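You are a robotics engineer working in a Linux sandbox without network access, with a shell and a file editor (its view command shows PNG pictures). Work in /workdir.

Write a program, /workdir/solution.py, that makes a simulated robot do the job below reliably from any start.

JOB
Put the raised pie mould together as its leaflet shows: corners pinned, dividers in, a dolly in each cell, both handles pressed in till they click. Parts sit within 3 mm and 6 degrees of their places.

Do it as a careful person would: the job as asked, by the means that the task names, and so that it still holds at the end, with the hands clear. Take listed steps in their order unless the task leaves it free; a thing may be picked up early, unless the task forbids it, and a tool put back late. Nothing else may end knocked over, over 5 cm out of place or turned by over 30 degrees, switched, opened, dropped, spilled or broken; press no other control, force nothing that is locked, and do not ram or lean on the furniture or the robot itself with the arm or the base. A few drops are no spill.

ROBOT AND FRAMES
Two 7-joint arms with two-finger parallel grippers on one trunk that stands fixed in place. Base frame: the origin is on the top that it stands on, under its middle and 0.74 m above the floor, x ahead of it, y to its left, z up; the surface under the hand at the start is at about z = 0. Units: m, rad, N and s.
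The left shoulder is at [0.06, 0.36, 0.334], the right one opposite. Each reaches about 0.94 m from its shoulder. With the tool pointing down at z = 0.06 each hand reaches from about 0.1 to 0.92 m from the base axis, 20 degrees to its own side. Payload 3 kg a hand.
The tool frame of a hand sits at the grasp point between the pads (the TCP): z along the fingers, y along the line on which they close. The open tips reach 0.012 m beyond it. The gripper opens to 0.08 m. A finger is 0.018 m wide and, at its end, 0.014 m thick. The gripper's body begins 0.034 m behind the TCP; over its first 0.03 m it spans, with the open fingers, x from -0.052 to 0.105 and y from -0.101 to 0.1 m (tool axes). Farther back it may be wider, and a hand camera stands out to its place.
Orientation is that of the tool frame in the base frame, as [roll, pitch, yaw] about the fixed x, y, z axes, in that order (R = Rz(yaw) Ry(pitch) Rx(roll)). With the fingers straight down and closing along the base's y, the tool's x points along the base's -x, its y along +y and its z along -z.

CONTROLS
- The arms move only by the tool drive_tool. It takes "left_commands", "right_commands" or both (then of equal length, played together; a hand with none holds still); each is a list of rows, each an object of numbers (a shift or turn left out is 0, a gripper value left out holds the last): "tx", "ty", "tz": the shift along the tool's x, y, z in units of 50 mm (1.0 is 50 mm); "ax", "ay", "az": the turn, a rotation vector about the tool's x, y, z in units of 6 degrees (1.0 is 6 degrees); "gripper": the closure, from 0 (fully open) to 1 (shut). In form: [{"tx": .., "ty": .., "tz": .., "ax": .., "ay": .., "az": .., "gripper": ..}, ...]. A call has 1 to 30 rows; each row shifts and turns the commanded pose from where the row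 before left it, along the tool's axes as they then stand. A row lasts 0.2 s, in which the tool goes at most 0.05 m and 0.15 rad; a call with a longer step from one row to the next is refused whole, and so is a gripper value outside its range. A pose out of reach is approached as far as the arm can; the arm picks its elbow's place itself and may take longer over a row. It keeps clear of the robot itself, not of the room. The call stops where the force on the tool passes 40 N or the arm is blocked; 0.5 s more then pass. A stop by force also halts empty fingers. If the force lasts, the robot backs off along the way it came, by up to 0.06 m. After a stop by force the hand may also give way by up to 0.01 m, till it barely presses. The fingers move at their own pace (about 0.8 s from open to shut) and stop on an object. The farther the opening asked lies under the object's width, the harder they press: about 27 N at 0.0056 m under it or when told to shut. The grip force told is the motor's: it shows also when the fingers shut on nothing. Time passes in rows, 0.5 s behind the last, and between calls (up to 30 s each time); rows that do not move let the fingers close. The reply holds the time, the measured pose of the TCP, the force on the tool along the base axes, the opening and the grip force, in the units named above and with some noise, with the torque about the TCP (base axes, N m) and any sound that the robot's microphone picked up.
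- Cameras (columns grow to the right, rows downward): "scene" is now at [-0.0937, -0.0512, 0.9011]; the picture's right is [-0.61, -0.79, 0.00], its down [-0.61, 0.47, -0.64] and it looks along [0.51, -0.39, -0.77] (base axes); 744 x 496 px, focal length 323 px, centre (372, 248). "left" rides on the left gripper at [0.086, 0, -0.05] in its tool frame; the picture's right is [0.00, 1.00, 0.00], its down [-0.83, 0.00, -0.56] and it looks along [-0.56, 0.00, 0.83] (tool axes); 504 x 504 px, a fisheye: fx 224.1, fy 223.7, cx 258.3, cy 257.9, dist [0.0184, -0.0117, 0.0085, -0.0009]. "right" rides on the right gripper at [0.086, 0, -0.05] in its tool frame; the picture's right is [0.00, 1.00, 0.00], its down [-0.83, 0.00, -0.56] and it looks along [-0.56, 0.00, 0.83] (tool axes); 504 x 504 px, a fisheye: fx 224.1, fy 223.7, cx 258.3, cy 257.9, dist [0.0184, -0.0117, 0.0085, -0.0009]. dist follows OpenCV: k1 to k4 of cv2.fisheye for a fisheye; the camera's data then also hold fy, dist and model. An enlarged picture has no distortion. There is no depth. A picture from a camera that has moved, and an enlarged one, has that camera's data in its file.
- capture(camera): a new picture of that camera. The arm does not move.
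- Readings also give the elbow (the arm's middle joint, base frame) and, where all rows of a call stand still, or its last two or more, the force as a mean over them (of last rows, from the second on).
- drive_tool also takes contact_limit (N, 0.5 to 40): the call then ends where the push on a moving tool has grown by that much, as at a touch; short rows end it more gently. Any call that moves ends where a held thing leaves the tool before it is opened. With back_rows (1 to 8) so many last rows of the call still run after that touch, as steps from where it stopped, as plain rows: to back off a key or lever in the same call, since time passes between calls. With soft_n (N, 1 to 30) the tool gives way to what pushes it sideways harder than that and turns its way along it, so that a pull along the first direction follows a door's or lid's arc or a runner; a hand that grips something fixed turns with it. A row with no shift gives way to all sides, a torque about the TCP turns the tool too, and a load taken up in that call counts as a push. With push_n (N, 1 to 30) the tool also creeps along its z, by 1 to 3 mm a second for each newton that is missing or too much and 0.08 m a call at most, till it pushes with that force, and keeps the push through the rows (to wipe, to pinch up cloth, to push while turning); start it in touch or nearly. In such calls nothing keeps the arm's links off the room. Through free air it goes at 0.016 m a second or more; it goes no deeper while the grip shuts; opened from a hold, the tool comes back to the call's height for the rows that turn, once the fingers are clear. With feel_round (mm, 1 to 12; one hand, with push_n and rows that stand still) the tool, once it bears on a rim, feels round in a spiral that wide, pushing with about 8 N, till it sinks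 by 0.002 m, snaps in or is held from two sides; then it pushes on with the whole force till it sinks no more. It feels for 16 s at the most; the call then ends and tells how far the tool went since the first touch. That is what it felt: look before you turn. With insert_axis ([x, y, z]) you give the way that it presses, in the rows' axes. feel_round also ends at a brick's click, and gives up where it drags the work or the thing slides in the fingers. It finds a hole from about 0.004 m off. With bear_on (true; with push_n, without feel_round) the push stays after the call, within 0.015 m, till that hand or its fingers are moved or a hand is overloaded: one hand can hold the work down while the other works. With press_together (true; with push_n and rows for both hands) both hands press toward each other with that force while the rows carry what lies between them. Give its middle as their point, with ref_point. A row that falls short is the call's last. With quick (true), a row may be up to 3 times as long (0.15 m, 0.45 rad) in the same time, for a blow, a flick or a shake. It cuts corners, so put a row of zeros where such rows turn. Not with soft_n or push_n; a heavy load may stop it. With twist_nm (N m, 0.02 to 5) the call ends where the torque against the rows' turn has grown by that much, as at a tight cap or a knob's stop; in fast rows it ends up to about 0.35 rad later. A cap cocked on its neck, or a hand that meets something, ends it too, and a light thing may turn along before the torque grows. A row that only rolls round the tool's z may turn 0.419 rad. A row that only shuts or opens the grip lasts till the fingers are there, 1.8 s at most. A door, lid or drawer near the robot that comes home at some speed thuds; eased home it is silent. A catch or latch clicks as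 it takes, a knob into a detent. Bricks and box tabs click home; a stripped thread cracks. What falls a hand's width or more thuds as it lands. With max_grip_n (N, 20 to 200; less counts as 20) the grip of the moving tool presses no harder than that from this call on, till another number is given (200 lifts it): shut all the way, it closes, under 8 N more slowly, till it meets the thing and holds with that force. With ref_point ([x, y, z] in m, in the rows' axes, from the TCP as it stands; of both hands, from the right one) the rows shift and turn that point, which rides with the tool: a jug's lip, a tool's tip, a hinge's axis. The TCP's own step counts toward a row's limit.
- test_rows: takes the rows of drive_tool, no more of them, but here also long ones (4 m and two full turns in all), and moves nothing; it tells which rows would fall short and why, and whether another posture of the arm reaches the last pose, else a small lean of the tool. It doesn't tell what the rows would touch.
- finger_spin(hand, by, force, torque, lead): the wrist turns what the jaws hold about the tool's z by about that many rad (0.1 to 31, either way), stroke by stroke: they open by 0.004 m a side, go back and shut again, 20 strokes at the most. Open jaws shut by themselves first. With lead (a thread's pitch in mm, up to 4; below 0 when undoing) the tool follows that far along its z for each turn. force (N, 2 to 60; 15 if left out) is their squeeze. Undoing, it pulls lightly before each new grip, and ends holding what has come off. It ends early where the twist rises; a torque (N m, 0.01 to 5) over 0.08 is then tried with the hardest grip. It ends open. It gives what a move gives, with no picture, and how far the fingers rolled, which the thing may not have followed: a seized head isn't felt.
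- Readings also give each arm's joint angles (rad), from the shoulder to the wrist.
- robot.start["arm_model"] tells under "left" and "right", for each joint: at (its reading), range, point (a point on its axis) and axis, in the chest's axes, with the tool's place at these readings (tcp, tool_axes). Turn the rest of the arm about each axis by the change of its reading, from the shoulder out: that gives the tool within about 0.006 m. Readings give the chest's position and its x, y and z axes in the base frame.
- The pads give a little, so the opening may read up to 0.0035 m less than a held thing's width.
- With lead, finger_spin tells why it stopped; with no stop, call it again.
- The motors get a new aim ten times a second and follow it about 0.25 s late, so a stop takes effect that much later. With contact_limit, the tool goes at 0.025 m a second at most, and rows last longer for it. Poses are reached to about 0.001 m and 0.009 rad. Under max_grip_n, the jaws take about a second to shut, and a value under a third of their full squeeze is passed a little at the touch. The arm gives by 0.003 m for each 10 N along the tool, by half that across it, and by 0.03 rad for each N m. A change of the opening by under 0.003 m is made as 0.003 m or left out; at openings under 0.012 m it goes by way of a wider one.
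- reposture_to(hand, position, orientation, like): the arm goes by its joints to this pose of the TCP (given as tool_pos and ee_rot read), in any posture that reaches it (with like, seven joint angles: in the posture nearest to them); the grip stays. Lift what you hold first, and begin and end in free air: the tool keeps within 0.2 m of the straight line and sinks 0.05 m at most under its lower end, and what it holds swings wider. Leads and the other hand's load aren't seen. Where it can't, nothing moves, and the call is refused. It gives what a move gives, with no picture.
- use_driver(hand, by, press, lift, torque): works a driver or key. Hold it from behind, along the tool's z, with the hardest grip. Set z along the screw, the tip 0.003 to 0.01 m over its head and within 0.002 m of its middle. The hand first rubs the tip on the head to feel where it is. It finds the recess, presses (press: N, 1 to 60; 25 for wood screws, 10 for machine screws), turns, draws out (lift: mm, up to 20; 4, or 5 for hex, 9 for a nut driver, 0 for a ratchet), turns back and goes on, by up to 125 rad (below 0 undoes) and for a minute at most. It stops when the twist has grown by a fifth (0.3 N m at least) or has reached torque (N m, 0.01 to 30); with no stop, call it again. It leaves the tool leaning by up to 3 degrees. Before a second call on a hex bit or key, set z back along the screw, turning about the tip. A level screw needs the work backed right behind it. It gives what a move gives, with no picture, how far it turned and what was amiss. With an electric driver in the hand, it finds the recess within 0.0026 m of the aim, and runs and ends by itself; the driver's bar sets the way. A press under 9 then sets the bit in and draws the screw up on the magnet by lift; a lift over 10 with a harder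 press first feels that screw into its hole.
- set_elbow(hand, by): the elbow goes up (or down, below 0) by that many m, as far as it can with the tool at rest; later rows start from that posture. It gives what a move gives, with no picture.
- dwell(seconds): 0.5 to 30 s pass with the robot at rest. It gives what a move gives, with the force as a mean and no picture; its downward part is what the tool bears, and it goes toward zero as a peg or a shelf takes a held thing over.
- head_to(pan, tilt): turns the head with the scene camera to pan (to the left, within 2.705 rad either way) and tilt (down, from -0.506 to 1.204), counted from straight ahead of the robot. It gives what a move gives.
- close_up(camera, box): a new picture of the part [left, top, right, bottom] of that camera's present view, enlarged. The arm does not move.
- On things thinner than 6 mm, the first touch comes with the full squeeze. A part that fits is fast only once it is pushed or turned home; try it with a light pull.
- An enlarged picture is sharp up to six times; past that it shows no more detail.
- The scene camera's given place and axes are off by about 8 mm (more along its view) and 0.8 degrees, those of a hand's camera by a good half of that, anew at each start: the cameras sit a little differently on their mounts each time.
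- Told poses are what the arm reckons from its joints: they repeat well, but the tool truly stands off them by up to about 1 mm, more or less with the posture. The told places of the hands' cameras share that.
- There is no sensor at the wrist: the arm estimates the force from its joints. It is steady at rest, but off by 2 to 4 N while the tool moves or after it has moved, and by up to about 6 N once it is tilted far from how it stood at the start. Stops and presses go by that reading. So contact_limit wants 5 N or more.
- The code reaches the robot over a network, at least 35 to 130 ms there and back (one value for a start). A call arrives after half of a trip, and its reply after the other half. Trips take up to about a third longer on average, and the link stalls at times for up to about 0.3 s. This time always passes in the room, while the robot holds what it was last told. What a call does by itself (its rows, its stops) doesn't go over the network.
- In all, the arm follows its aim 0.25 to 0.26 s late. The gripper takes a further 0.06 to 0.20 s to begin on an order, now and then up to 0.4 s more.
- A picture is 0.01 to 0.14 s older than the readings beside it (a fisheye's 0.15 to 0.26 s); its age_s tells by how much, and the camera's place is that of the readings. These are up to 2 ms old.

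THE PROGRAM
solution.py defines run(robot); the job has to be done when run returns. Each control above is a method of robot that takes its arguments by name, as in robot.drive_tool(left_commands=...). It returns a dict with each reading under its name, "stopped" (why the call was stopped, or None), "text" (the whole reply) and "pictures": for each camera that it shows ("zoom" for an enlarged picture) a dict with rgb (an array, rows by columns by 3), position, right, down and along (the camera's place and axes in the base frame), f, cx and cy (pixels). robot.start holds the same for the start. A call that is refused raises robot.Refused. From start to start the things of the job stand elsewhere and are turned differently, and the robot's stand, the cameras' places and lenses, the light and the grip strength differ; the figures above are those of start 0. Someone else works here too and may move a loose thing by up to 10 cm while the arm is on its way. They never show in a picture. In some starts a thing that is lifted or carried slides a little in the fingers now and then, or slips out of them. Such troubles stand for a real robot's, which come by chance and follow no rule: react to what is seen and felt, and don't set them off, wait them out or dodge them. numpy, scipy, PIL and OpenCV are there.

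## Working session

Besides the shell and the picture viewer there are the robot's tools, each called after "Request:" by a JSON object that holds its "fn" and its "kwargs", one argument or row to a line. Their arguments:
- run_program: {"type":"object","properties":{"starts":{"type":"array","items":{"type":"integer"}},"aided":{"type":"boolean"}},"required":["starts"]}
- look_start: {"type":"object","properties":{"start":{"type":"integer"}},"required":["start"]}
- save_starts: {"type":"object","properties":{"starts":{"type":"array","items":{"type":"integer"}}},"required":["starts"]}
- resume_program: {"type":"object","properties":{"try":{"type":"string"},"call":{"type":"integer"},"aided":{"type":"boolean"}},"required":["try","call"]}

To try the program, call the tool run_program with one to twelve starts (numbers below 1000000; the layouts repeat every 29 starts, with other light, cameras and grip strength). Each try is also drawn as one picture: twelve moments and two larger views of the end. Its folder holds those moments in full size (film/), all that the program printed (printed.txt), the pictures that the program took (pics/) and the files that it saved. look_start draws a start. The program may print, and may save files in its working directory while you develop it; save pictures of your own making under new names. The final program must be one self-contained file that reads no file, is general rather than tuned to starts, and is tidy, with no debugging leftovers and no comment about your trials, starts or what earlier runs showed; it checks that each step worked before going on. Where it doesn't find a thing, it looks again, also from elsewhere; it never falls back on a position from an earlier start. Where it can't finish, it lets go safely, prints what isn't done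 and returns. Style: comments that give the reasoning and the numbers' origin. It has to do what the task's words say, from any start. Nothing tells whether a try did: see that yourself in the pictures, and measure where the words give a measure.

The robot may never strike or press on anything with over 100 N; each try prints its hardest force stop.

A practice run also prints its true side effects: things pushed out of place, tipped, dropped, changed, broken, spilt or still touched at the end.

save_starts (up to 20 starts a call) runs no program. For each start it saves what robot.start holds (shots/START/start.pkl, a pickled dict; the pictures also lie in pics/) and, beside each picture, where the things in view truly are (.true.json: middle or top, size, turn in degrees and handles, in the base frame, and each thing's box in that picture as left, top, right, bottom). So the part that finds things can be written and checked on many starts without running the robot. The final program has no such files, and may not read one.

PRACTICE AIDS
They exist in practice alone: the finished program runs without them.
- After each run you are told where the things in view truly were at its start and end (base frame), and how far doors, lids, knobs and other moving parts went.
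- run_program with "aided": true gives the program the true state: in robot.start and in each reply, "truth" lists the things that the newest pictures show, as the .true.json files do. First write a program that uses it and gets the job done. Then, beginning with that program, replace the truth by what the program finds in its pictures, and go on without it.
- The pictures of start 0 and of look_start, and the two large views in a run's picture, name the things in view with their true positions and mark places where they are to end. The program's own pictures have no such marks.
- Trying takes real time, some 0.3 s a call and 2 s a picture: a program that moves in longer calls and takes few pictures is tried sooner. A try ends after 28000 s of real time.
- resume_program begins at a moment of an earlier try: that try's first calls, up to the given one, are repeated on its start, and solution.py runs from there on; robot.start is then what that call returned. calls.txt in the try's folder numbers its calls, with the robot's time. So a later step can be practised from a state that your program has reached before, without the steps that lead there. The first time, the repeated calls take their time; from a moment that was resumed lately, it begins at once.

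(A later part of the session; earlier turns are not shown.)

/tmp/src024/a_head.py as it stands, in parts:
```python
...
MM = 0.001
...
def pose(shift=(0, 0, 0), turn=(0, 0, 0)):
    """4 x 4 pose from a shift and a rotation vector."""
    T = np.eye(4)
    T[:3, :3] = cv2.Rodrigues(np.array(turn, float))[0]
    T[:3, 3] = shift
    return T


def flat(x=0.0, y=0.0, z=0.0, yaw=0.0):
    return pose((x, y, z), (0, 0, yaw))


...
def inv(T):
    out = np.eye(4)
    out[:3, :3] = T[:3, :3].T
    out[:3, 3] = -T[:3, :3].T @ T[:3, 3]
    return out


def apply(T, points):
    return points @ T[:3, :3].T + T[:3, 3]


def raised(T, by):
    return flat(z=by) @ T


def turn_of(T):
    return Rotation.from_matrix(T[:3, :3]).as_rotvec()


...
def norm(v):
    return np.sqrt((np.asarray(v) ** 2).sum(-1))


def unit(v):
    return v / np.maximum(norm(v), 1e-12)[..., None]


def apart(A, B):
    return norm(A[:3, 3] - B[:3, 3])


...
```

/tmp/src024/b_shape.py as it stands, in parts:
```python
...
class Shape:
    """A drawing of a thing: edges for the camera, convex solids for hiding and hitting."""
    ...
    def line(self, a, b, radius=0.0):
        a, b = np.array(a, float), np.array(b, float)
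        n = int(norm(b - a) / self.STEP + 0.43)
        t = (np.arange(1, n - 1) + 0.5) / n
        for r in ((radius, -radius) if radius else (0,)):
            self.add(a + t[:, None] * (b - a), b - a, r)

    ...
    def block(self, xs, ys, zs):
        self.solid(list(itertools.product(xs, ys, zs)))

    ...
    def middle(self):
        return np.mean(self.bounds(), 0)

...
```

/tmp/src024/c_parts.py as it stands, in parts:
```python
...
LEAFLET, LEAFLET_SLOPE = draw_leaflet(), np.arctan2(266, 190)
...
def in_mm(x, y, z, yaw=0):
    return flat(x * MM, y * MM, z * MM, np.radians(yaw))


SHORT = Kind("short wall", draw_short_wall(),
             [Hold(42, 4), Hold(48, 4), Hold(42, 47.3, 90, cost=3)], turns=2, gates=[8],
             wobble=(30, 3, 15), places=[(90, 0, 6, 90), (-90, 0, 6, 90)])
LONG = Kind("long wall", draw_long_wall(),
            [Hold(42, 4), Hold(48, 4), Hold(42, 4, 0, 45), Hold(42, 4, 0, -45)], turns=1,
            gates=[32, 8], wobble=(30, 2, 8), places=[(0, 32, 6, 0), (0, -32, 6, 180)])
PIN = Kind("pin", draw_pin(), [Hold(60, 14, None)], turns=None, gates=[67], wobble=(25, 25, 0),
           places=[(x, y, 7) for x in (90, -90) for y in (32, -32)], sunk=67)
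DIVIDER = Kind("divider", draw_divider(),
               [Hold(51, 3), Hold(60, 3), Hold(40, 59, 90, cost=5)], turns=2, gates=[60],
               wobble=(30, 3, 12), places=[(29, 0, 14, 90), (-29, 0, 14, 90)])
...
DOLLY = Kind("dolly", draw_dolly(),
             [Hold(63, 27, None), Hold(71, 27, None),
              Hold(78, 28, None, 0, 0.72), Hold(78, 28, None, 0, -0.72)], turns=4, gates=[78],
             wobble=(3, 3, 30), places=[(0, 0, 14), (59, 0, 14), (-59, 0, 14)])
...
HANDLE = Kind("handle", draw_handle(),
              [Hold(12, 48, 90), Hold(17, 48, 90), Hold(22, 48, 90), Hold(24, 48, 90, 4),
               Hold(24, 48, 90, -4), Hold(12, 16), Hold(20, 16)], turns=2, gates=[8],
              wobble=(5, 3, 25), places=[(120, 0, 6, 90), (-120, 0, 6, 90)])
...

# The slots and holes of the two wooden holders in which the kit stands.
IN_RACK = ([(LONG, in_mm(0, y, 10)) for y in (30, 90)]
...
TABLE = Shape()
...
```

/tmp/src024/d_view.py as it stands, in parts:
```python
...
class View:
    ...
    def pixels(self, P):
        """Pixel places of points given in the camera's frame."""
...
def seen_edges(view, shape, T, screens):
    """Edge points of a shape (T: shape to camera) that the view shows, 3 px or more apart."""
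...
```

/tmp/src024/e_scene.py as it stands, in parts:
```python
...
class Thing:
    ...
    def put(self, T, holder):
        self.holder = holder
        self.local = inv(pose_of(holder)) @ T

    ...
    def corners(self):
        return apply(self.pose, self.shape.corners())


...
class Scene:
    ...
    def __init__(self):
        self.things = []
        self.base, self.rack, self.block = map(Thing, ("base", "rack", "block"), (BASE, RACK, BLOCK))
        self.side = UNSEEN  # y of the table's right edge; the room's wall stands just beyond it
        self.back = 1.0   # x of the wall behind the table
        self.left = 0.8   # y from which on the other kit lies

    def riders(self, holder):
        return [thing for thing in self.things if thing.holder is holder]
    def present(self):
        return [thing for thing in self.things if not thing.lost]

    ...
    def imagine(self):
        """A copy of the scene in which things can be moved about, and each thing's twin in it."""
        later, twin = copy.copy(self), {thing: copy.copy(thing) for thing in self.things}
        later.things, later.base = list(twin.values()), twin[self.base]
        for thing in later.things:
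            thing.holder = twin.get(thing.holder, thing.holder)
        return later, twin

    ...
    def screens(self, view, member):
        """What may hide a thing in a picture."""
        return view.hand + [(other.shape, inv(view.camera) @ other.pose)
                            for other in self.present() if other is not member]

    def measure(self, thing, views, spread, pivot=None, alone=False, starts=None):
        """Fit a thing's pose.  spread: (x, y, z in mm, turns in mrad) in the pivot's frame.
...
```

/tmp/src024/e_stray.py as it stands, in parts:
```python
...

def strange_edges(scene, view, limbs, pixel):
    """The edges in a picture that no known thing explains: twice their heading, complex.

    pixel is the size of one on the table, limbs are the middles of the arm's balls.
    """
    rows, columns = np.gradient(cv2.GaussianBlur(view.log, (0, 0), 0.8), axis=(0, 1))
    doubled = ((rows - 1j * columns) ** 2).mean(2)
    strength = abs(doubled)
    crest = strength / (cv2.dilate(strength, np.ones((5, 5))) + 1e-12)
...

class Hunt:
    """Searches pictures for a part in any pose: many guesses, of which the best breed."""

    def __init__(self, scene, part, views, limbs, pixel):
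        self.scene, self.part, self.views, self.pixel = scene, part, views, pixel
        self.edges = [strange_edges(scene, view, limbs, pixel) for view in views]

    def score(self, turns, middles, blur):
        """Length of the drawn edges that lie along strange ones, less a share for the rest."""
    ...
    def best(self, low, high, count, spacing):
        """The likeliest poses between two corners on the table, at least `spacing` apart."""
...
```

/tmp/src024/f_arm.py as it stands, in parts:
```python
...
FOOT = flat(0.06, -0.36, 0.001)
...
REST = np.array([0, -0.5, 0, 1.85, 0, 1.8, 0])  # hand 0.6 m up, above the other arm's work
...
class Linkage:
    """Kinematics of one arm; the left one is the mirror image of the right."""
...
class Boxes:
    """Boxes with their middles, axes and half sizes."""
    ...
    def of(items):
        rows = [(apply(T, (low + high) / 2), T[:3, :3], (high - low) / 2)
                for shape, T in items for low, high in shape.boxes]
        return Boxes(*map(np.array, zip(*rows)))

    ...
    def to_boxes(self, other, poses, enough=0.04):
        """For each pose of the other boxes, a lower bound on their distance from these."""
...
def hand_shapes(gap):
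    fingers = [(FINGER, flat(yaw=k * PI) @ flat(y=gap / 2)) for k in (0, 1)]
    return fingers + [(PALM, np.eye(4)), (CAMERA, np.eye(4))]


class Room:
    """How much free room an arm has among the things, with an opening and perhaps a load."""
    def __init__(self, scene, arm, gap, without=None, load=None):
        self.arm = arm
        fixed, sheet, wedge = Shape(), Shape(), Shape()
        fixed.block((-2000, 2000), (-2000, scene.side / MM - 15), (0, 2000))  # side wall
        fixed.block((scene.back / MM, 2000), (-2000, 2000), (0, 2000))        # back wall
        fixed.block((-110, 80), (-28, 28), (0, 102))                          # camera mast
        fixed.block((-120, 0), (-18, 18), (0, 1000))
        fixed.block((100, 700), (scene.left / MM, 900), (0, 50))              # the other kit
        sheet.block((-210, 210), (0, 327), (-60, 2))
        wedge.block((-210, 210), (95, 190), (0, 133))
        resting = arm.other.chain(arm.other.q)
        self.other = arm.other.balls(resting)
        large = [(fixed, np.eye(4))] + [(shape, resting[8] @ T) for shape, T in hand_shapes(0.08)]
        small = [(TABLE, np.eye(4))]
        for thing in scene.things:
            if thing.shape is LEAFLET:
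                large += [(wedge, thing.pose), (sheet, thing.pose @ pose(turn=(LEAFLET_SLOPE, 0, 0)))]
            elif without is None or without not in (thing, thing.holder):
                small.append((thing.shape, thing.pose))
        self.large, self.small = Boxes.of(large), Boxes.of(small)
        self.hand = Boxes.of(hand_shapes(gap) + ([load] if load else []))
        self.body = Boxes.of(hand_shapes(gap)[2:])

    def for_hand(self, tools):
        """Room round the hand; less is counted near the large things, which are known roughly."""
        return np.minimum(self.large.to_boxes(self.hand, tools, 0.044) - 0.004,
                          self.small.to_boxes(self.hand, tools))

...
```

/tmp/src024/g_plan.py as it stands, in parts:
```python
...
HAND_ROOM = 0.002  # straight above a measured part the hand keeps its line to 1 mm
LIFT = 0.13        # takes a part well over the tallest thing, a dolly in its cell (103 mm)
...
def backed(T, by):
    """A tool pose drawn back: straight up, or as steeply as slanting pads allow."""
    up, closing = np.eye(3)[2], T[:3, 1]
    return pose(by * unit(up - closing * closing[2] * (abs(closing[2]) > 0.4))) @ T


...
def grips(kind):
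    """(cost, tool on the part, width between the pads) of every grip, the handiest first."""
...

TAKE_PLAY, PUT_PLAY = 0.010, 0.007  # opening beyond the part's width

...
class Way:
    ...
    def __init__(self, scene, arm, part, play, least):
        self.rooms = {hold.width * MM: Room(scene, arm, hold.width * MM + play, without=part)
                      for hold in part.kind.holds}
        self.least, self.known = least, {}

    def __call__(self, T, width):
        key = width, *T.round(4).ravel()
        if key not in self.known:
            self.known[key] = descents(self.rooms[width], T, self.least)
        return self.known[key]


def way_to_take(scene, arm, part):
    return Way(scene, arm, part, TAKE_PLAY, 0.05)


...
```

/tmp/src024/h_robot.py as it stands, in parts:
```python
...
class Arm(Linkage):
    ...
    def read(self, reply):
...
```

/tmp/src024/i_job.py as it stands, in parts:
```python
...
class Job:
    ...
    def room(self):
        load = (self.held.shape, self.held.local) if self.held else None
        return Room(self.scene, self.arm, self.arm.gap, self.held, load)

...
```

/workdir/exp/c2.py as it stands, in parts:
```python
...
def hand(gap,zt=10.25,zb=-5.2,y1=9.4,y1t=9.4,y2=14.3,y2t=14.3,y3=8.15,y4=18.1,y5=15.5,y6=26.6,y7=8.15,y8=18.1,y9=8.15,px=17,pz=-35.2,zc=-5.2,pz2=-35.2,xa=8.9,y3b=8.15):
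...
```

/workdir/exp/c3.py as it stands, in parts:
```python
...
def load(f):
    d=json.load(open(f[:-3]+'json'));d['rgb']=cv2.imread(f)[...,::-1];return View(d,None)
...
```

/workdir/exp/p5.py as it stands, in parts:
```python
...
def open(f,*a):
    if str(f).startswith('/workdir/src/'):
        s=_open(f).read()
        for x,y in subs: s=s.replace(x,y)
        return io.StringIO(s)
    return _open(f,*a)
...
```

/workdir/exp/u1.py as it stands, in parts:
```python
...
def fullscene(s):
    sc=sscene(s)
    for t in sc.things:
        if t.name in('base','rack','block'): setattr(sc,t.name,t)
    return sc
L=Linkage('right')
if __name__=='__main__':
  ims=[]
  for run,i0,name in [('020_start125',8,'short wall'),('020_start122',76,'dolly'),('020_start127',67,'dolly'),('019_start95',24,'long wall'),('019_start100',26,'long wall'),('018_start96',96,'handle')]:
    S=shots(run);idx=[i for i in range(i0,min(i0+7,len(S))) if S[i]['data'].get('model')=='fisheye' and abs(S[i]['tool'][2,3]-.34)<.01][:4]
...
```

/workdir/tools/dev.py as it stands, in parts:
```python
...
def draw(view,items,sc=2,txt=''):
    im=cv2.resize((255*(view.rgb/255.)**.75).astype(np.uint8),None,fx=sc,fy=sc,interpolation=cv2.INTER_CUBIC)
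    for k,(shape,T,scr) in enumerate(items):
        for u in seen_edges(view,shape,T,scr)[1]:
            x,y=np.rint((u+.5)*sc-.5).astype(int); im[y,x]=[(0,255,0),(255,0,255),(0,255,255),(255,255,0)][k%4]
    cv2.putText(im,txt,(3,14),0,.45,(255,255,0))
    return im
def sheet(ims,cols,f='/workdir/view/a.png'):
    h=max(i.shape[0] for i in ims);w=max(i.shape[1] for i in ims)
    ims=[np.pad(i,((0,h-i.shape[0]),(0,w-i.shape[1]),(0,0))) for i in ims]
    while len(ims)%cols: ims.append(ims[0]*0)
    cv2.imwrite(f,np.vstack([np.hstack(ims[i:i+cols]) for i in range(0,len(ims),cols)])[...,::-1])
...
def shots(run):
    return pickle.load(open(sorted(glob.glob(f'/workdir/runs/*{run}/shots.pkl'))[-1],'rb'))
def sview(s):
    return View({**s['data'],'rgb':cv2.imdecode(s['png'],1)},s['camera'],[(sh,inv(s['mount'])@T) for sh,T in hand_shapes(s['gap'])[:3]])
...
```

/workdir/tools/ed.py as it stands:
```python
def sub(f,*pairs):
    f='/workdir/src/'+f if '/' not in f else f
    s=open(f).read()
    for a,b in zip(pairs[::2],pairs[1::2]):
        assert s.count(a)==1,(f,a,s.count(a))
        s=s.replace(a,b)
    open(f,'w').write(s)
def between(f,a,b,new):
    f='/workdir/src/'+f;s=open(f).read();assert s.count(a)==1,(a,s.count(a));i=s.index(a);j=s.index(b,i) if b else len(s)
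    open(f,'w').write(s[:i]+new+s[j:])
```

View /workdir/view/a.png

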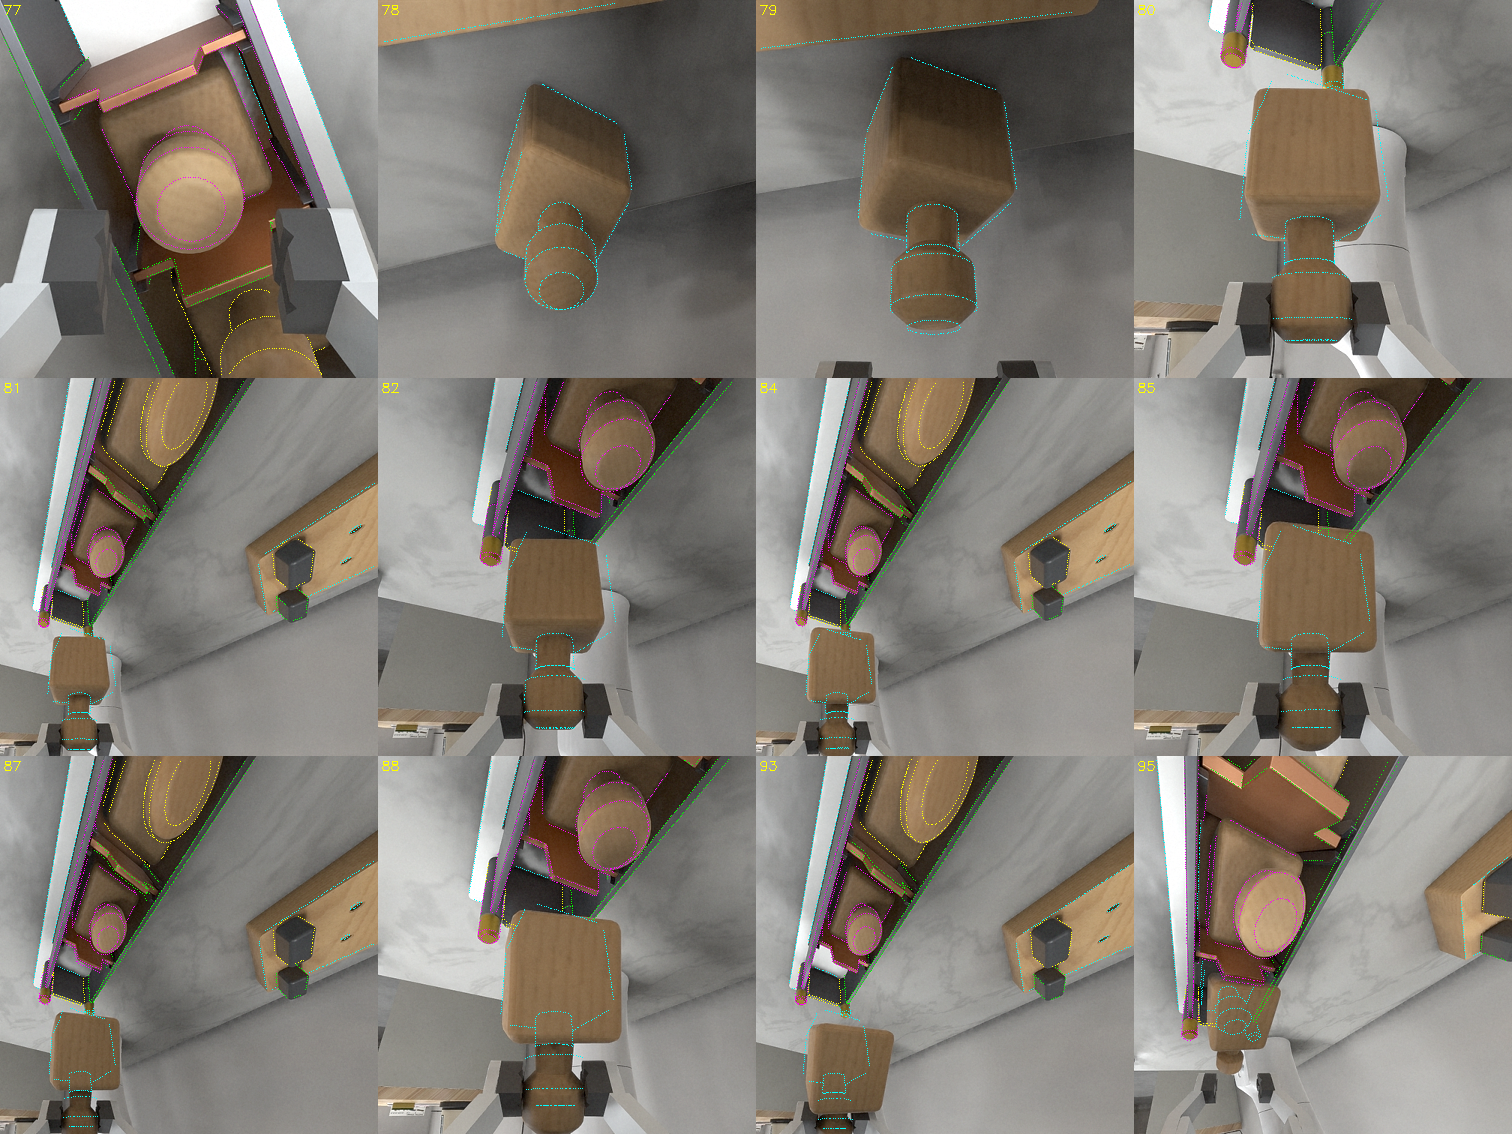

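```bash
cd /workdir && cat > exp/u2.py <<'EOF'
exec(open('/workdir/exp/u1.py').read().split("if __name__")[0])
CASES=[('020_start125',8,'short wall'),('020_start122',76,'dolly'),('020_start127',67,'dolly'),('019_start95',24,'long wall'),('019_start100',26,'long wall'),('018_start96',96,'handle'),('024_start131',8,'short wall'),('024_start133',62,'divider'),('024_start137',15,'short wall'),('024_start138',8,'short wall')]
def case(run,i0,name):
    S=shots(run);ov=lambda i:S[i]['data'].get('model')=='fisheye' and abs(S[i]['tool'][2,3]-.34)<.01
    idx=[i for i in range(i0,min(i0+7,len(S))) if ov(i)][:4];idx=[i for k,i in enumerate(idx) if all(apart(S[i]['tool'],S[j]['tool'])>.02 for j in idx[:k])]
    ref=[max((j for j in range(8) if ov(j) and apart(S[i]['tool'],S[j]['tool'])<.01)) for i in idx]
    sc=fullscene(S[idx[-1]+1]) if idx[-1]+1<len(S) else fullscene(S[idx[-1]])
    c=[t for t in sc.things if t.name==name and not t.holder] or [t for t in sc.things if t.name==name and t.holder is sc.base]
    s0=fullscene(S[idx[0]]);part=max(c,key=lambda t:s0.things[sc.things.index(t)].pose[2,3]);part.lost=True;part.put(s0.things[sc.things.index(part)].pose,None)
    return S,idx,ref,sc,part
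if __name__=='__main__':
  ims=[]
  for c in CASES:
    S,idx,ref,sc,part=case(*c)
    print(c,idx,ref,[(round(apart(S[i]['camera'],S[j]['camera'])*1000,1),round(norm(turn_of(inv(S[i]['camera'])@S[j]['camera']))*1000)) for i,j in zip(idx,ref)])
    k=np.argmin([abs(S[i]['tool'][1,3]-part.pose[1,3]) for i in idx]);a,b=sview(S[idx[k]]),sview(S[ref[k]])
    d=cv2.GaussianBlur(a.log-b.log,(0,0),.7);d-=np.median(d[40:300,100:400],(0,1))
    e=np.repeat((np.clip(norm(d)/.6,0,1)*255).astype(np.uint8)[...,None],3,2)
    ims.append(np.hstack([draw(a,[],1)[60:330,90:420],e[60:330,90:420]]));cv2.putText(ims[-1],c[0],(3,14),0,.45,(255,255,0))
  sheet(ims,2)
EOF
python exp/u2.py
```

```text
('020_start125', 8, 'short wall') [8, 9, 10] [3, 4, 5] [(np.float64(1.4), 5), (np.float64(0.8), 4), (np.float64(1.5), 7)]
('020_start122', 76, 'dolly') [76, 77, 78] [3, 4, 5] [(np.float64(1.3), 8), (np.float64(0.7), 4), (np.float64(1.0), 8)]
('020_start127', 67, 'dolly') [67, 68, 69] [3, 4, 5] [(np.float64(1.0), 4), (np.float64(0.8), 5), (np.float64(0.7), 2)]
('019_start95', 24, 'long wall') [24, 25, 26, 27] [3, 4, 5, 6] [(np.float64(1.3), 7), (np.float64(0.4), 4), (np.float64(1.0), 3), (np.float64(0.3), 2)]
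('019_start100', 26, 'long wall') [27, 28, 29, 30] [3, 4, 5, 6] [(np.float64(0.4), 5), (np.float64(1.9), 5), (np.float64(0.4), 7), (np.float64(1.7), 7)]
('018_start96', 96, 'handle') [96, 97, 98] [3, 4, 5] [(np.float64(0.6), 5), (np.float64(0.7), 6), (np.float64(1.9), 3)]
('024_start131', 8, 'short wall') [8, 9, 10] [3, 4, 5] [(np.float64(1.4), 5), (np.float64(1.7), 5), (np.float64(0.9), 7)]
('024_start133', 62, 'divider') [62, 63, 64, 65] [3, 4, 5, 6] [(np.float64(1.4), 4), (np.float64(0.1), 3), (np.float64(0.8), 4), (np.float64(1.5), 3)]
('024_start137', 15, 'short wall') [15, 16, 17, 18] [3, 4, 5, 6] [(np.float64(1.1), 5), (np.float64(0.7), 3), (np.float64(1.1), 1), (np.float64(1.0), 5)]
('024_start138', 8, 'short wall') [8, 9, 10] [3, 4, 5] [(np.float64(0.7), 6), (np.float64(1.9), 1), (np.float64(1.2), 3)]
```

View /workdir/view/a.png

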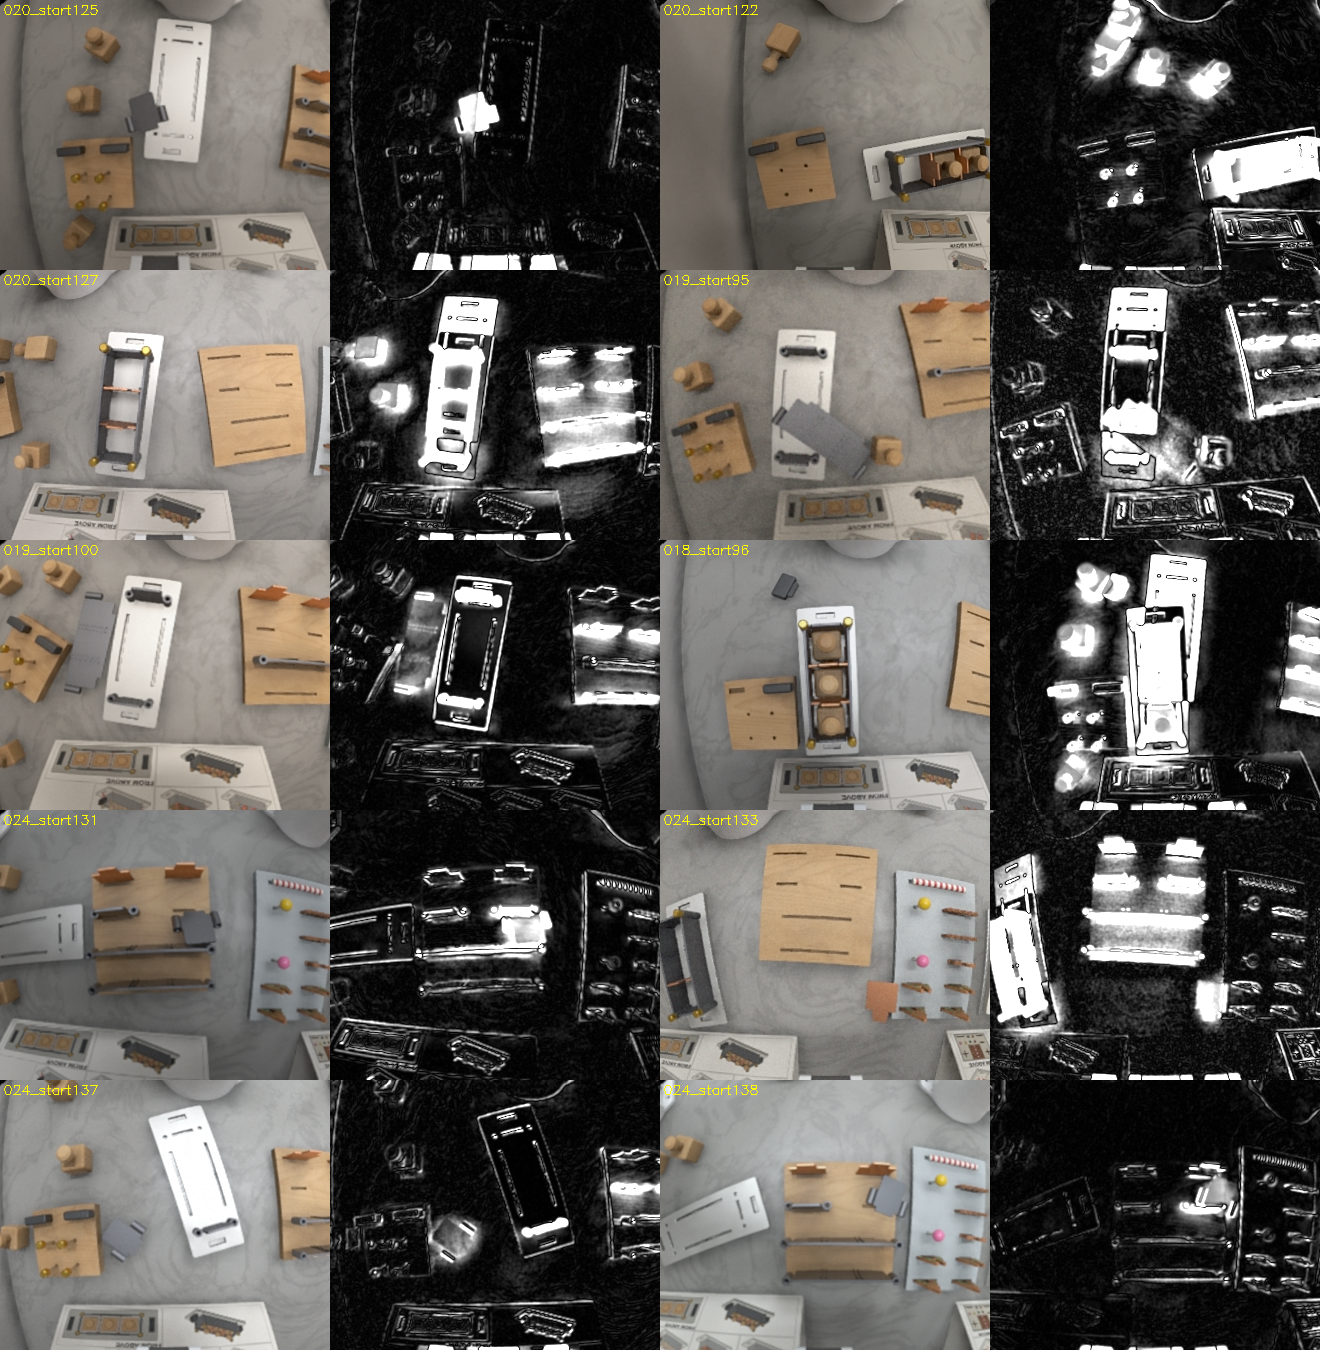

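```bash
cd /workdir && cat > /tmp/e.py <<'EOF'
exec(open('/workdir/tools/ed.py').read())
between('e_stray.py','def strange_edges','class Hunt','''def changed(view, before):
    """Pixels at or near a change of colour since a picture from the same pose (to 2 px)."""
    new, old = (cv2.GaussianBlur(v.log, (0, 0), 0.8) for v in (view, before))
    new -= np.median((new - old)[40:300, 100:400], (0, 1))
    near = np.ones((5, 5))
    beyond = np.maximum(new - cv2.dilate(old, near), cv2.erode(old, near) - new).max(2)
    return np.clip(cv2.dilate(beyond, np.ones((7, 7))) / 0.04 - 1, 0, 1)


def strange_edges(scene, view, pixel):
    """The edges in a picture that no known thing explains: twice their heading, complex."""
    rows, columns = np.gradient(cv2.GaussianBlur(view.log, (0, 0), 0.8), axis=(0, 1))
    doubled = ((rows - 1j * columns) ** 2).mean(2)
    strength = abs(doubled)
    weight = strength / (cv2.dilate(strength, np.ones((5, 5))) + 1e-12)
    for before in scene.first_views:
        if view.fisheye and abs(before.camera - view.camera).max() < 0.02:
            weight *= changed(view, before)
    for thing in scene.present():
        T = inv(view.camera) @ thing.pose
        for uv in seen_edges(view, thing.shape, T, scene.screens(view, thing))[1]:
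            cv2.circle(weight, np.rint(uv).astype(int), max(round(1.5 * MM / pixel), 2), 0, -1)
    for shape, T in view.hand[:2]:
        uv = view.pixels(apply(T, shape.corners())).clip(-9999, 9999)
        cv2.fillConvexPoly(weight, cv2.convexHull(uv.astype(np.int32)), 0)
    return doubled / (strength + 0.025 ** 2) * weight


''')
sub('e_stray.py','views, limbs, pixel):\n        self.scene','views, pixel):\n        self.scene','view, limbs, pixel) for','view, pixel) for')
sub('e_scene.py',"        self.left = 0.8   # y from which on the other kit lies\n","        self.left = 0.8   # y from which on the other kit lies\n        self.first_views = []\n")
EOF
python /tmp/e.py; cat > exp/u3.py <<'EOF'
exec(open('/workdir/exp/u2.py').read().split("\nif __name__")[0])
ims=[];out={}
for c in CASES:
    S,idx,ref,sc,part=case(*c);views=[sview(S[i]) for i in idx];sc.first_views=[sview(S[i]) for i in ref]
    t=time.time();h=Hunt(sc,part,views,.002)
    P=h.best((-.05,sc.side),(.65,sc.left+.1),100000,.04);print(c,idx,time.time()-t)
    v=min(views,key=lambda v:apart(v.camera,P[0]));out[c[0]]=P
    im=draw(v,[(part.shape,inv(v.camera)@T,[]) for T in P[:3]],1,c[0]);e=np.repeat((abs(h.edges[views.index(v)])*255).astype(np.uint8)[...,None],3,2)
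    ims.append(np.hstack([im[60:360,90:420],e[60:360,90:420]]))
sheet(ims,2);pickle.dump(out,open('/tmp/hunt.pkl','wb'))
EOF
OMP_NUM_THREADS=1 python exp/u3.py
```

```text
   hunt short wall [0.08] [ 0.32  -0.461  0.001]
('020_start125', 8, 'short wall') [8, 9, 10] 4.063040494918823
   hunt dolly [0.08 0.07 0.06 0.06] [ 0.196 -0.505  0.025]
('020_start122', 76, 'dolly') [76, 77, 78] 5.435899257659912
   hunt dolly [0.13] [ 0.227 -0.444  0.018]
('020_start127', 67, 'dolly') [67, 68, 69] 3.6889281272888184
   hunt long wall [0.05] [ 0.419 -0.424  0.013]
('019_start95', 24, 'long wall') [24, 25, 26, 27] 6.1516053676605225
   hunt long wall [0.06] [ 0.293 -0.56   0.009]
('019_start100', 26, 'long wall') [27, 28, 29, 30] 4.675062656402588
   hunt handle [0.2  0.15] [ 0.192 -0.5    0.004]
('018_start96', 96, 'handle') [96, 97, 98] 4.14318060874939
   hunt short wall [0.06 0.05 0.05 0.05 0.04] [0.329 0.132 0.026]
('024_start131', 8, 'short wall') [8, 9, 10] 3.441473960876465
   hunt divider [0.24] [ 0.463 -0.082  0.011]
('024_start133', 62, 'divider') [62, 63, 64, 65] 4.216771602630615
   hunt short wall [0.08] [ 0.4   -0.501  0.006]
('024_start137', 15, 'short wall') [15, 16, 17, 18] 4.076489686965942
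   hunt short wall [0.07] [0.318 0.194 0.016]
('024_start138', 8, 'short wall') [8, 9, 10] 3.2306630611419678
```

View /workdir/view/a.png

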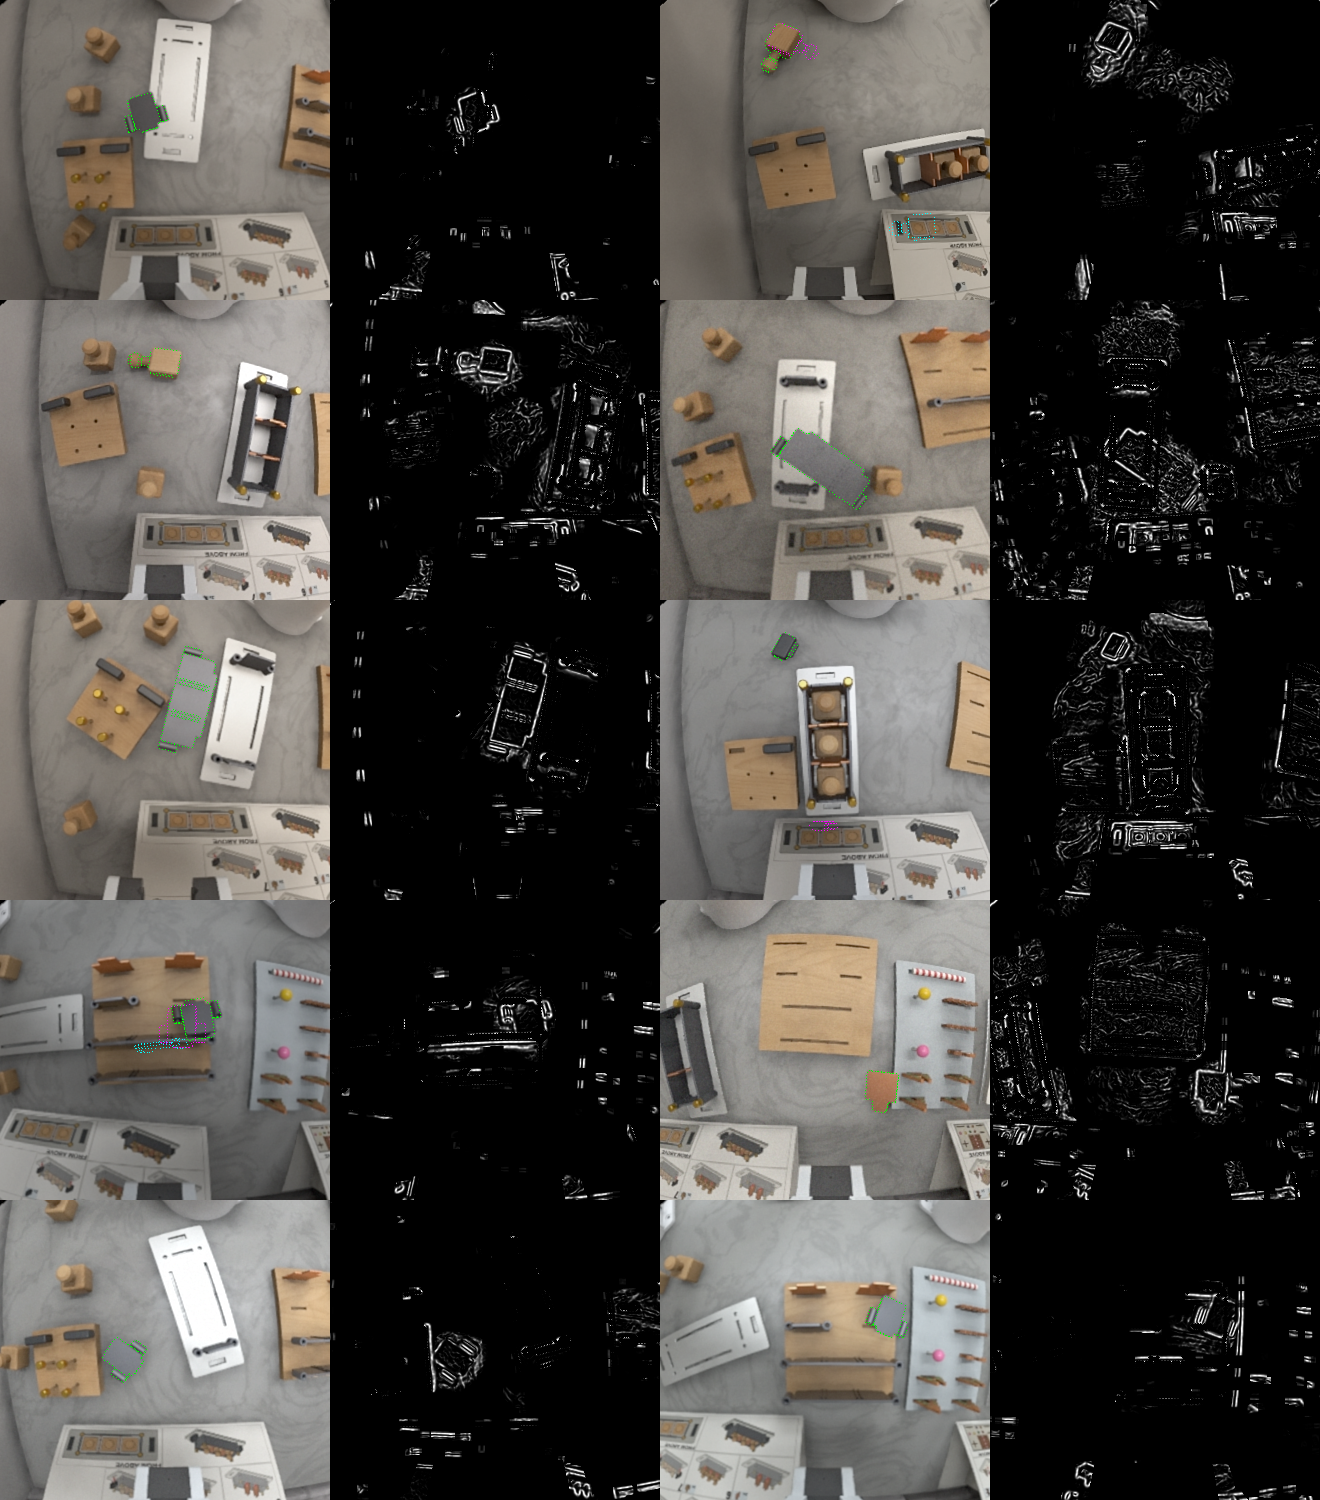

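```bash
cd /workdir && cat > /tmp/e.py <<'EOF'
exec(open('/workdir/tools/ed.py').read())
sub('c_parts.py','''# The slots and holes of the two''','''# Where else a part can be pinched, if it has fallen or is passed from hand to hand:
# (x and z on the part, its axis along which the fingers close, its width there).
X, Y, Z = np.eye(3)
PINCHES = {
    SHORT: [(0, 50, X, 48), (0, 58, X, 48), (0, 34, Z, 68), (-10, 34, Z, 68), (10, 34, Z, 68),
            (0, 55, Y, 4), (0, 14, Y, 4), (-36, 22, Z, 28), (36, 22, Z, 28)],
    LONG: [(x, 34, Z, 68) for x in (0, -24, 24, -48, 48)] + [(x, 38, Z, 60) for x in (-72, 72)]
          + [(x, 54, Y, 4) for x in (0, -50, 50)] + [(x, 21, Y, 4) for x in (-66, 66)],
    PIN: [(0, 75, Y, 14), (0, 45, Y, 5), (0, 22, Y, 5)],
    DIVIDER: [(0, z, X, 59) for z in (35, 47, 23, 11)] + [(0, 64, Y, 3), (0, 14, Y, 3)],
    DOLLY: [(0, z, axis, width) for z, width in ((77, 27), (36, 44), (18, 44)) for axis in (X, Y)],
    HANDLE: [(0, 23, X, 48), (0, 19, Z, 38), (0, 22, Y, 16), (-12, 22, Y, 16), (12, 22, Y, 16)],
}

# The slots and holes of the two''')
sub('g_plan.py','''TAKE_PLAY, PUT_PLAY =''','''def pinching(x, z, closing, ahead):
    """Pose of the tool at a pinch, pointing as nearly along `ahead` as it can."""
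    T = in_mm(x, 0, z)
    across = unit(np.cross(closing, ahead))
    T[:3, :3] = np.c_[across, closing, np.cross(across, closing)]
    return T


def fitting(kind, rows):
    """Those (cost, grip, width) rows in which only the pads touch the part, the cheapest first."""
    part, body = Boxes.of([(kind.shape, np.eye(4))]), Boxes.of(hand_shapes(0)[2:])
    fingers = functools.cache(lambda width: Boxes.of(hand_shapes(width + 0.006)[:2]))
    return [(cost, grip, width) for cost, grip, width in sorted(rows, key=lambda row: row[0])
            if part.to_boxes(body, grip[None])[0] > 0.004
            and part.to_boxes(fingers(width), grip[None])[0] > 0.002]


def stray_grips(part):
    """Like grips(), for a part that lies anyhow: from above, deep and near its middle if may be."""
    down, rows = -part.pose[2, :3], []
    for (x, z, axis, width), side in itertools.product(PINCHES[part.kind], (1, -1)):
        lever = norm(np.array([x, 0, z]) - part.shape.middle() / MM)
        for lean, depth in itertools.product(np.linspace(-0.9, 0.9, 13), (10, 7, 4.5, 2, -1)):
            # A leaning finger reaches a flat thing with its corner only: ask for 12 mm of pad.
            if abs(axis @ down) < 0.8 and depth + 3 > 6 * abs(np.sin(2 * lean)):
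                corner = 10.3 * np.cos(lean) + 8.9 * abs(np.sin(lean))
                grip = pinching(x, z, side * axis, down) @ pose((depth - corner) * MM * Z, lean * Y)
                rows.append((0.3 * (10 - depth) + 0.05 * lever + abs(lean - 0.1), grip, width * MM))
    return fitting(part.kind, rows)


TAKE_PLAY, PUT_PLAY =''','(abs(closing[2]) > 0.4)','(abs(closing[2]) > 0.15)',"    up, closing = np.eye(3)[2], T[:3, 1]\n    return pose(by * unit(up - closing","    closing = T[:3, 1]\n    return pose(by * unit(Z - closing",
'''        self.rooms = {hold.width * MM: Room(scene, arm, hold.width * MM + play, without=part)
                      for hold in part.kind.holds}
''','''        self.room = functools.cache(lambda width: Room(scene, arm, width + play, without=part))
''','self.rooms[width]','self.room(width)')
sub('f_arm.py','        for thing in scene.things:\n            if thing.shape is LEAFLET','        for thing in scene.present():\n            if thing.shape is LEAFLET')
EOF
python /tmp/e.py; grep -n "\bX\b\|\bY\b\|\bZ\b" src/*.py | grep -v "c_parts\|g_plan" | head; head -30 exp/p4.py
cat > exp/u4.py <<'EOF'
exec(open('/workdir/exp/u2.py').read().split("\nif __name__")[0])
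H=pickle.load(open('/tmp/hunt.pkl','rb'));ims=[];out={}
def arms(q):
    a,b=Linkage('right'),Linkage('left');a.q,b.q=q,REST;a.other,b.other=b,a;a.gap=b.gap=.08;return a
if __name__=='__main__':
  for c in CASES:
    S,idx,ref,sc,part=case(*c);views=[sview(S[i]) for i in range(idx[0],min(idx[0]+8,len(S))) if S[i]['data'].get('model')=='fisheye']
    part.put(H[c[0]][0],None);part.lost=False
    fit=sc.measure(part,views,(3,3,5,100,100,50),pivot=pose(apply(part.pose,part.shape.middle())),starts=[flat(z=z) for z in (0,0,.005,.005,.01,.01)]);part.put(fit.pose,None);out[c[0]]=fit.pose
    arm=arms(S[idx[0]]['q']);t=time.time();G=stray_grips(part);w=way_to_take(sc,arm,part)
    hand=[g for g in G if w.room(g[2]).for_hand(np.array([backed(part.pose@g[1],z) for z in np.linspace(0,LIFT,16)])).min()>HAND_ROOM]
    ok=[g for g in hand if len(w(part.pose@g[1],g[2])[0])]
    print(c[0],apply(part.pose,part.shape.middle()),'grips',len(G),'hand',len(hand),'arm',len(ok),[(round(g[0],1),g[2]) for g in ok[:1]],'%.0fs'%(time.time()-t))
  pickle.dump(out,open('/tmp/poses.pkl','wb'))
EOF
OMP_NUM_THREADS=1 python exp/u4.py
```

```text
exec(open('/workdir/tools/dev.py').read())
note=lambda *a:None
NAMES={'short mould wall':SHORT,'long mould wall':LONG,'corner pin':PIN,'copper divider':DIVIDER,'pie dolly':DOLLY,'mould handle':HANDLE}
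def true_scene(s):
    sc=Scene();L,sc.side=pickle.load(open('/workdir/exp/rooms.pkl','rb'))[s];sc.back=.72
    tr=truth(s);of=lambda k:[tpose(t) for t in tr if NAMES.get(t['name']) is k]
    sc.base=Thing('base',BASE,tpose(next(t for t in tr if t['name']=='mould base')))
    def frame(a,b,off):
        a,b=(np.mean([T[:2,3] for T in of(k)],0) for k in (a,b));d=unit(a-b);return flat(*(a-off*d),0,np.arctan2(d[1],d[0])-PI/2)
    sc.rack=Thing('rack',RACK,frame(LONG,SHORT,.06));sc.block=Thing('block',BLOCK,frame(PIN,HANDLE,.0205))
    sc.things=[Thing('leaflet',LEAFLET,L),Thing('leaflet',LEAFLET,flat(.525,.587,0,-PI/2)),sc.base,sc.rack,sc.block]
    for h,kit in((sc.rack,IN_RACK),(sc.block,IN_BLOCK)): sc.things+=[Thing(k.name,k.shape,h.pose@T,h,k) for k,T in kit]
    sc.things+=[Thing('dolly',DOLLY.shape,T,None,DOLLY) for T in of(DOLLY)]
    sc.left=apply(sc.rack.pose,RACK.corners())[:,1].max()+.02
    return sc
R=Linkage('right');R.q=np.array([0,-.3,0,2.4,0,1.4,0]);R.other=Linkage('left');R.other.q=REST
if __name__=='__main__':
  for s in map(int,sys.argv[1:]):
    sc=true_scene(s);o='';t=time.time()
    for k in ORDER:
        o+=' |'
        while sc.loose(k):
            pl=sc.open_places(k);plan=plan_next(sc,R,k)
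            if plan: o+=' %s%.0f'%('R'*(plan.holder is not sc.base),plan.cost);part=plan.part;part.put(pose_of(plan.holder)@plan.place,plan.holder);R.q=plan.over_place
            else: o+=' X';sc.loose(k)[0].put(sc.base.pose@pl[0],sc.base);continue
            if k in(SHORT,LONG,HANDLE) and len(pl)==2:
                p=plan_tow(sc,R,part)
                if p: d=inv(sc.base.pose)@p.place;sc.base.put(p.place,None);o+=f' T{(d[:2,3]*1000).round()}{yaw_of(d):.2f}({p.cost:.0f})'
    print('%2d'%s,o,'%.0fs'%(time.time()-t),flush=True)
   fit short wall  [  0.6   3.4   7.8 191.8  63.4  -6.5] sup 0.56 0.57 n 293
020_start125 [ 0.32  -0.457  0.009] grips 510 hand 0 arm 0 [] 1s
   fit dolly  [  0.   -0.2  -1.2  42.5 -18.5   3.7] sup 0.68 0.68 n 392
020_start122 [ 0.196 -0.506  0.023] grips 225 hand 12 arm 0 [] 0s
   fit dolly  [   3.6    0.9    1.7  -28.8 -179.7  -18.6] sup 0.61 0.61 n 475
020_start127 [ 0.231 -0.443  0.02 ] grips 224 hand 104 arm 0 [] 1s
   fit long wall  [ 2.1 -1.1  3.4 85.  21.5 -4.7] sup 0.49 0.49 n 1024
019_start95 [ 0.421 -0.426  0.017] grips 467 hand 12 arm 12 [(np.float64(3.4), 0.068)] 1s
   fit long wall  [ -1.5   1.3  -0.7 -28.7 -74.4   4.3] sup 0.46 0.46 n 1474
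019_start100 [ 0.291 -0.559  0.008] grips 466 hand 0 arm 0 [] 1s
   fit handle  [-0.6 -0.2 -0.8 28.4 41.6  7.2] sup 0.61 0.61 n 229
018_start96 [ 0.191 -0.5    0.003] grips 370 hand 0 arm 0 [] 0s
   fit short wall  [ 1.7  0.7 -0.4 32.4 -0.5 11.9] sup 0.46 0.47 n 391
024_start131 [0.331 0.133 0.025] grips 542 hand 0 arm 0 [] 1s
   fit divider  [-0.1  0.8  0.3 -2.7  8.4 -6.5] sup 0.77 0.78 n 340
024_start133 [ 0.463 -0.081  0.012] grips 386 hand 0 arm 0 [] 0s
   fit short wall  [  0.6  -1.2   0.4  -8.6  41.1 -13.7] sup 0.55 0.55 n 627
024_start137 [ 0.4   -0.502  0.007] grips 524 hand 0 arm 0 [] 1s
   fit short wall  [  0.7  -0.9   4.7  11.7  73.2 -11.7] sup 0.56 0.56 n 303
024_start138 [0.319 0.193 0.021] grips 513 hand 0 arm 0 [] 1s
```

```bash
cd /workdir && cat > exp/u5.py <<'EOF'
exec(open('/workdir/exp/u4.py').read().split("\nif __name__")[0])
P=pickle.load(open('/tmp/poses.pkl','rb'));note=lambda *a:None
def loaded(c):
    S,idx,ref,sc,part=case(*c);T=P[c[0]]
    low=apply(T,part.shape.points)[:,2]-abs(part.shape.radius)
    if low.min()<0: T=raised(T,-low.min())
    part.put(T,None);part.lost=False;part.astray=True
    return sc,part,arms(S[idx[0]]['q'])
def plot(sc,part,extra=(),txt='',S=1100,N=440):
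    im=np.full((N,N,3),255,np.uint8);m=apply(part.pose,part.shape.middle())
    px=lambda Q:np.c_[N/2-(Q[:,1]-m[1])*S,N/2-(Q[:,0]-m[0])*S].astype(np.int32)
    cv2.line(im,*map(tuple,px(np.array([[-1,sc.side],[1,sc.side]]))),(0,0,0));cv2.line(im,*map(tuple,px(np.array([[-1,sc.left],[1,sc.left]]))),(0,150,0))
    for r in(.075,.17,.3):cv2.circle(im,tuple(px(FOOT[None,:3,3])[0]),int(r*S),(160,160,160))
    for sh,T,col in [(t.shape,t.pose,(255,0,0) if t is part else (0,0,0)) for t in sc.things]+list(extra):
        for lo,hi in sh.boxes: cv2.polylines(im,[cv2.convexHull(px(apply(T,np.array(list(itertools.product(*zip(lo,hi)))))))],True,col)
    cv2.putText(im,txt,(3,14),0,.45,(0,0,255));return im
if __name__=='__main__':
  ims=[]
  for c in CASES:
    sc,part,arm=loaded(c);G=stray_grips(part);cnt=collections.Counter()
    fixed=Shape();fixed.block((100,700),(sc.left/MM,900),(0,50));wall=Shape();wall.block((-2000,2000),(-2000,sc.side/MM-15),(0,2000))
    B=[(t.name+str(i),Boxes.of([(t.shape,t.pose)])) for i,t in enumerate(sc.things) if t is not part and t.shape is not LEAFLET]+[(n,Boxes.of([(s,np.eye(4))])) for n,s in(('table',TABLE),('kit',fixed),('wall',wall))]
    bare,tw=sc.imagine();bare.things=[t for t in bare.things if t.shape is LEAFLET]+[tw[part]];bare.left=.8;w=way_to_take(bare,arm,tw[part])
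    for cost,g,wd in G:
        h=Boxes.of(hand_shapes(wd+TAKE_PLAY));Ts=np.array([backed(part.pose@g,z) for z in np.linspace(0,LIFT,16)])
        bl=tuple(n for n,b in B if b.to_boxes(h,Ts).min()<HAND_ROOM)
        if 'table' not in bl: cnt[bl+(('ARM',) if not len(w(part.pose@g,wd)[0]) else ())]+=1
    print(c[0],'r=%.2f'%norm((apply(part.pose,part.shape.middle())-FOOT[:3,3])[:2]),sorted(cnt.items(),key=lambda r:(len(r[0]),-r[1]))[:4])
    ims.append(plot(sc,part,txt=c[0],S=800,N=330))
  sheet(ims,4)
EOF
OMP_NUM_THREADS=1 python exp/u5.py
```

```text
020_start125 r=0.28 [(('base2',), 70), (('base2', 'dolly18'), 40), (('block10', 'handle15'), 19), (('base2', 'handle15'), 16)]
020_start122 r=0.20 [(('ARM',), 20), (('wall', 'ARM'), 191)]
020_start127 r=0.19 [(('ARM',), 110), (('dolly19', 'ARM'), 55), (('handle15', 'dolly19'), 8), (('handle15', 'dolly19', 'ARM'), 27)]
019_start95 r=0.37 [((), 12), (('short wall6',), 50), (('dolly19',), 29), (('base2',), 6)]
019_start100 r=0.30 [(('base2',), 36), (('base2', 'handle15'), 16), (('base2', 'short wall7'), 9), (('base2', 'block10', 'handle15'), 43)]
018_start96 r=0.19 [((), 7), (('ARM',), 60), (('long wall5', 'pin13', 'ARM'), 4), (('long wall4', 'pin14', 'ARM'), 3)]
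024_start131 r=0.56 [(('long wall4', 'kit'), 33), (('rack3', 'kit'), 6), (('divider8', 'kit'), 2), (('rack3', 'long wall4', 'kit'), 22)]
024_start133 r=0.49 []
024_start137 r=0.37 [(('handle15',), 16), (('block10',), 6), (('block10', 'handle15'), 62), (('block10', 'pin12'), 29)]
024_start138 r=0.61 [(('divider8', 'kit'), 15), (('long wall4', 'divider8'), 12), (('long wall4', 'kit'), 8), (('rack3', 'long wall4', 'kit'), 68)]
```

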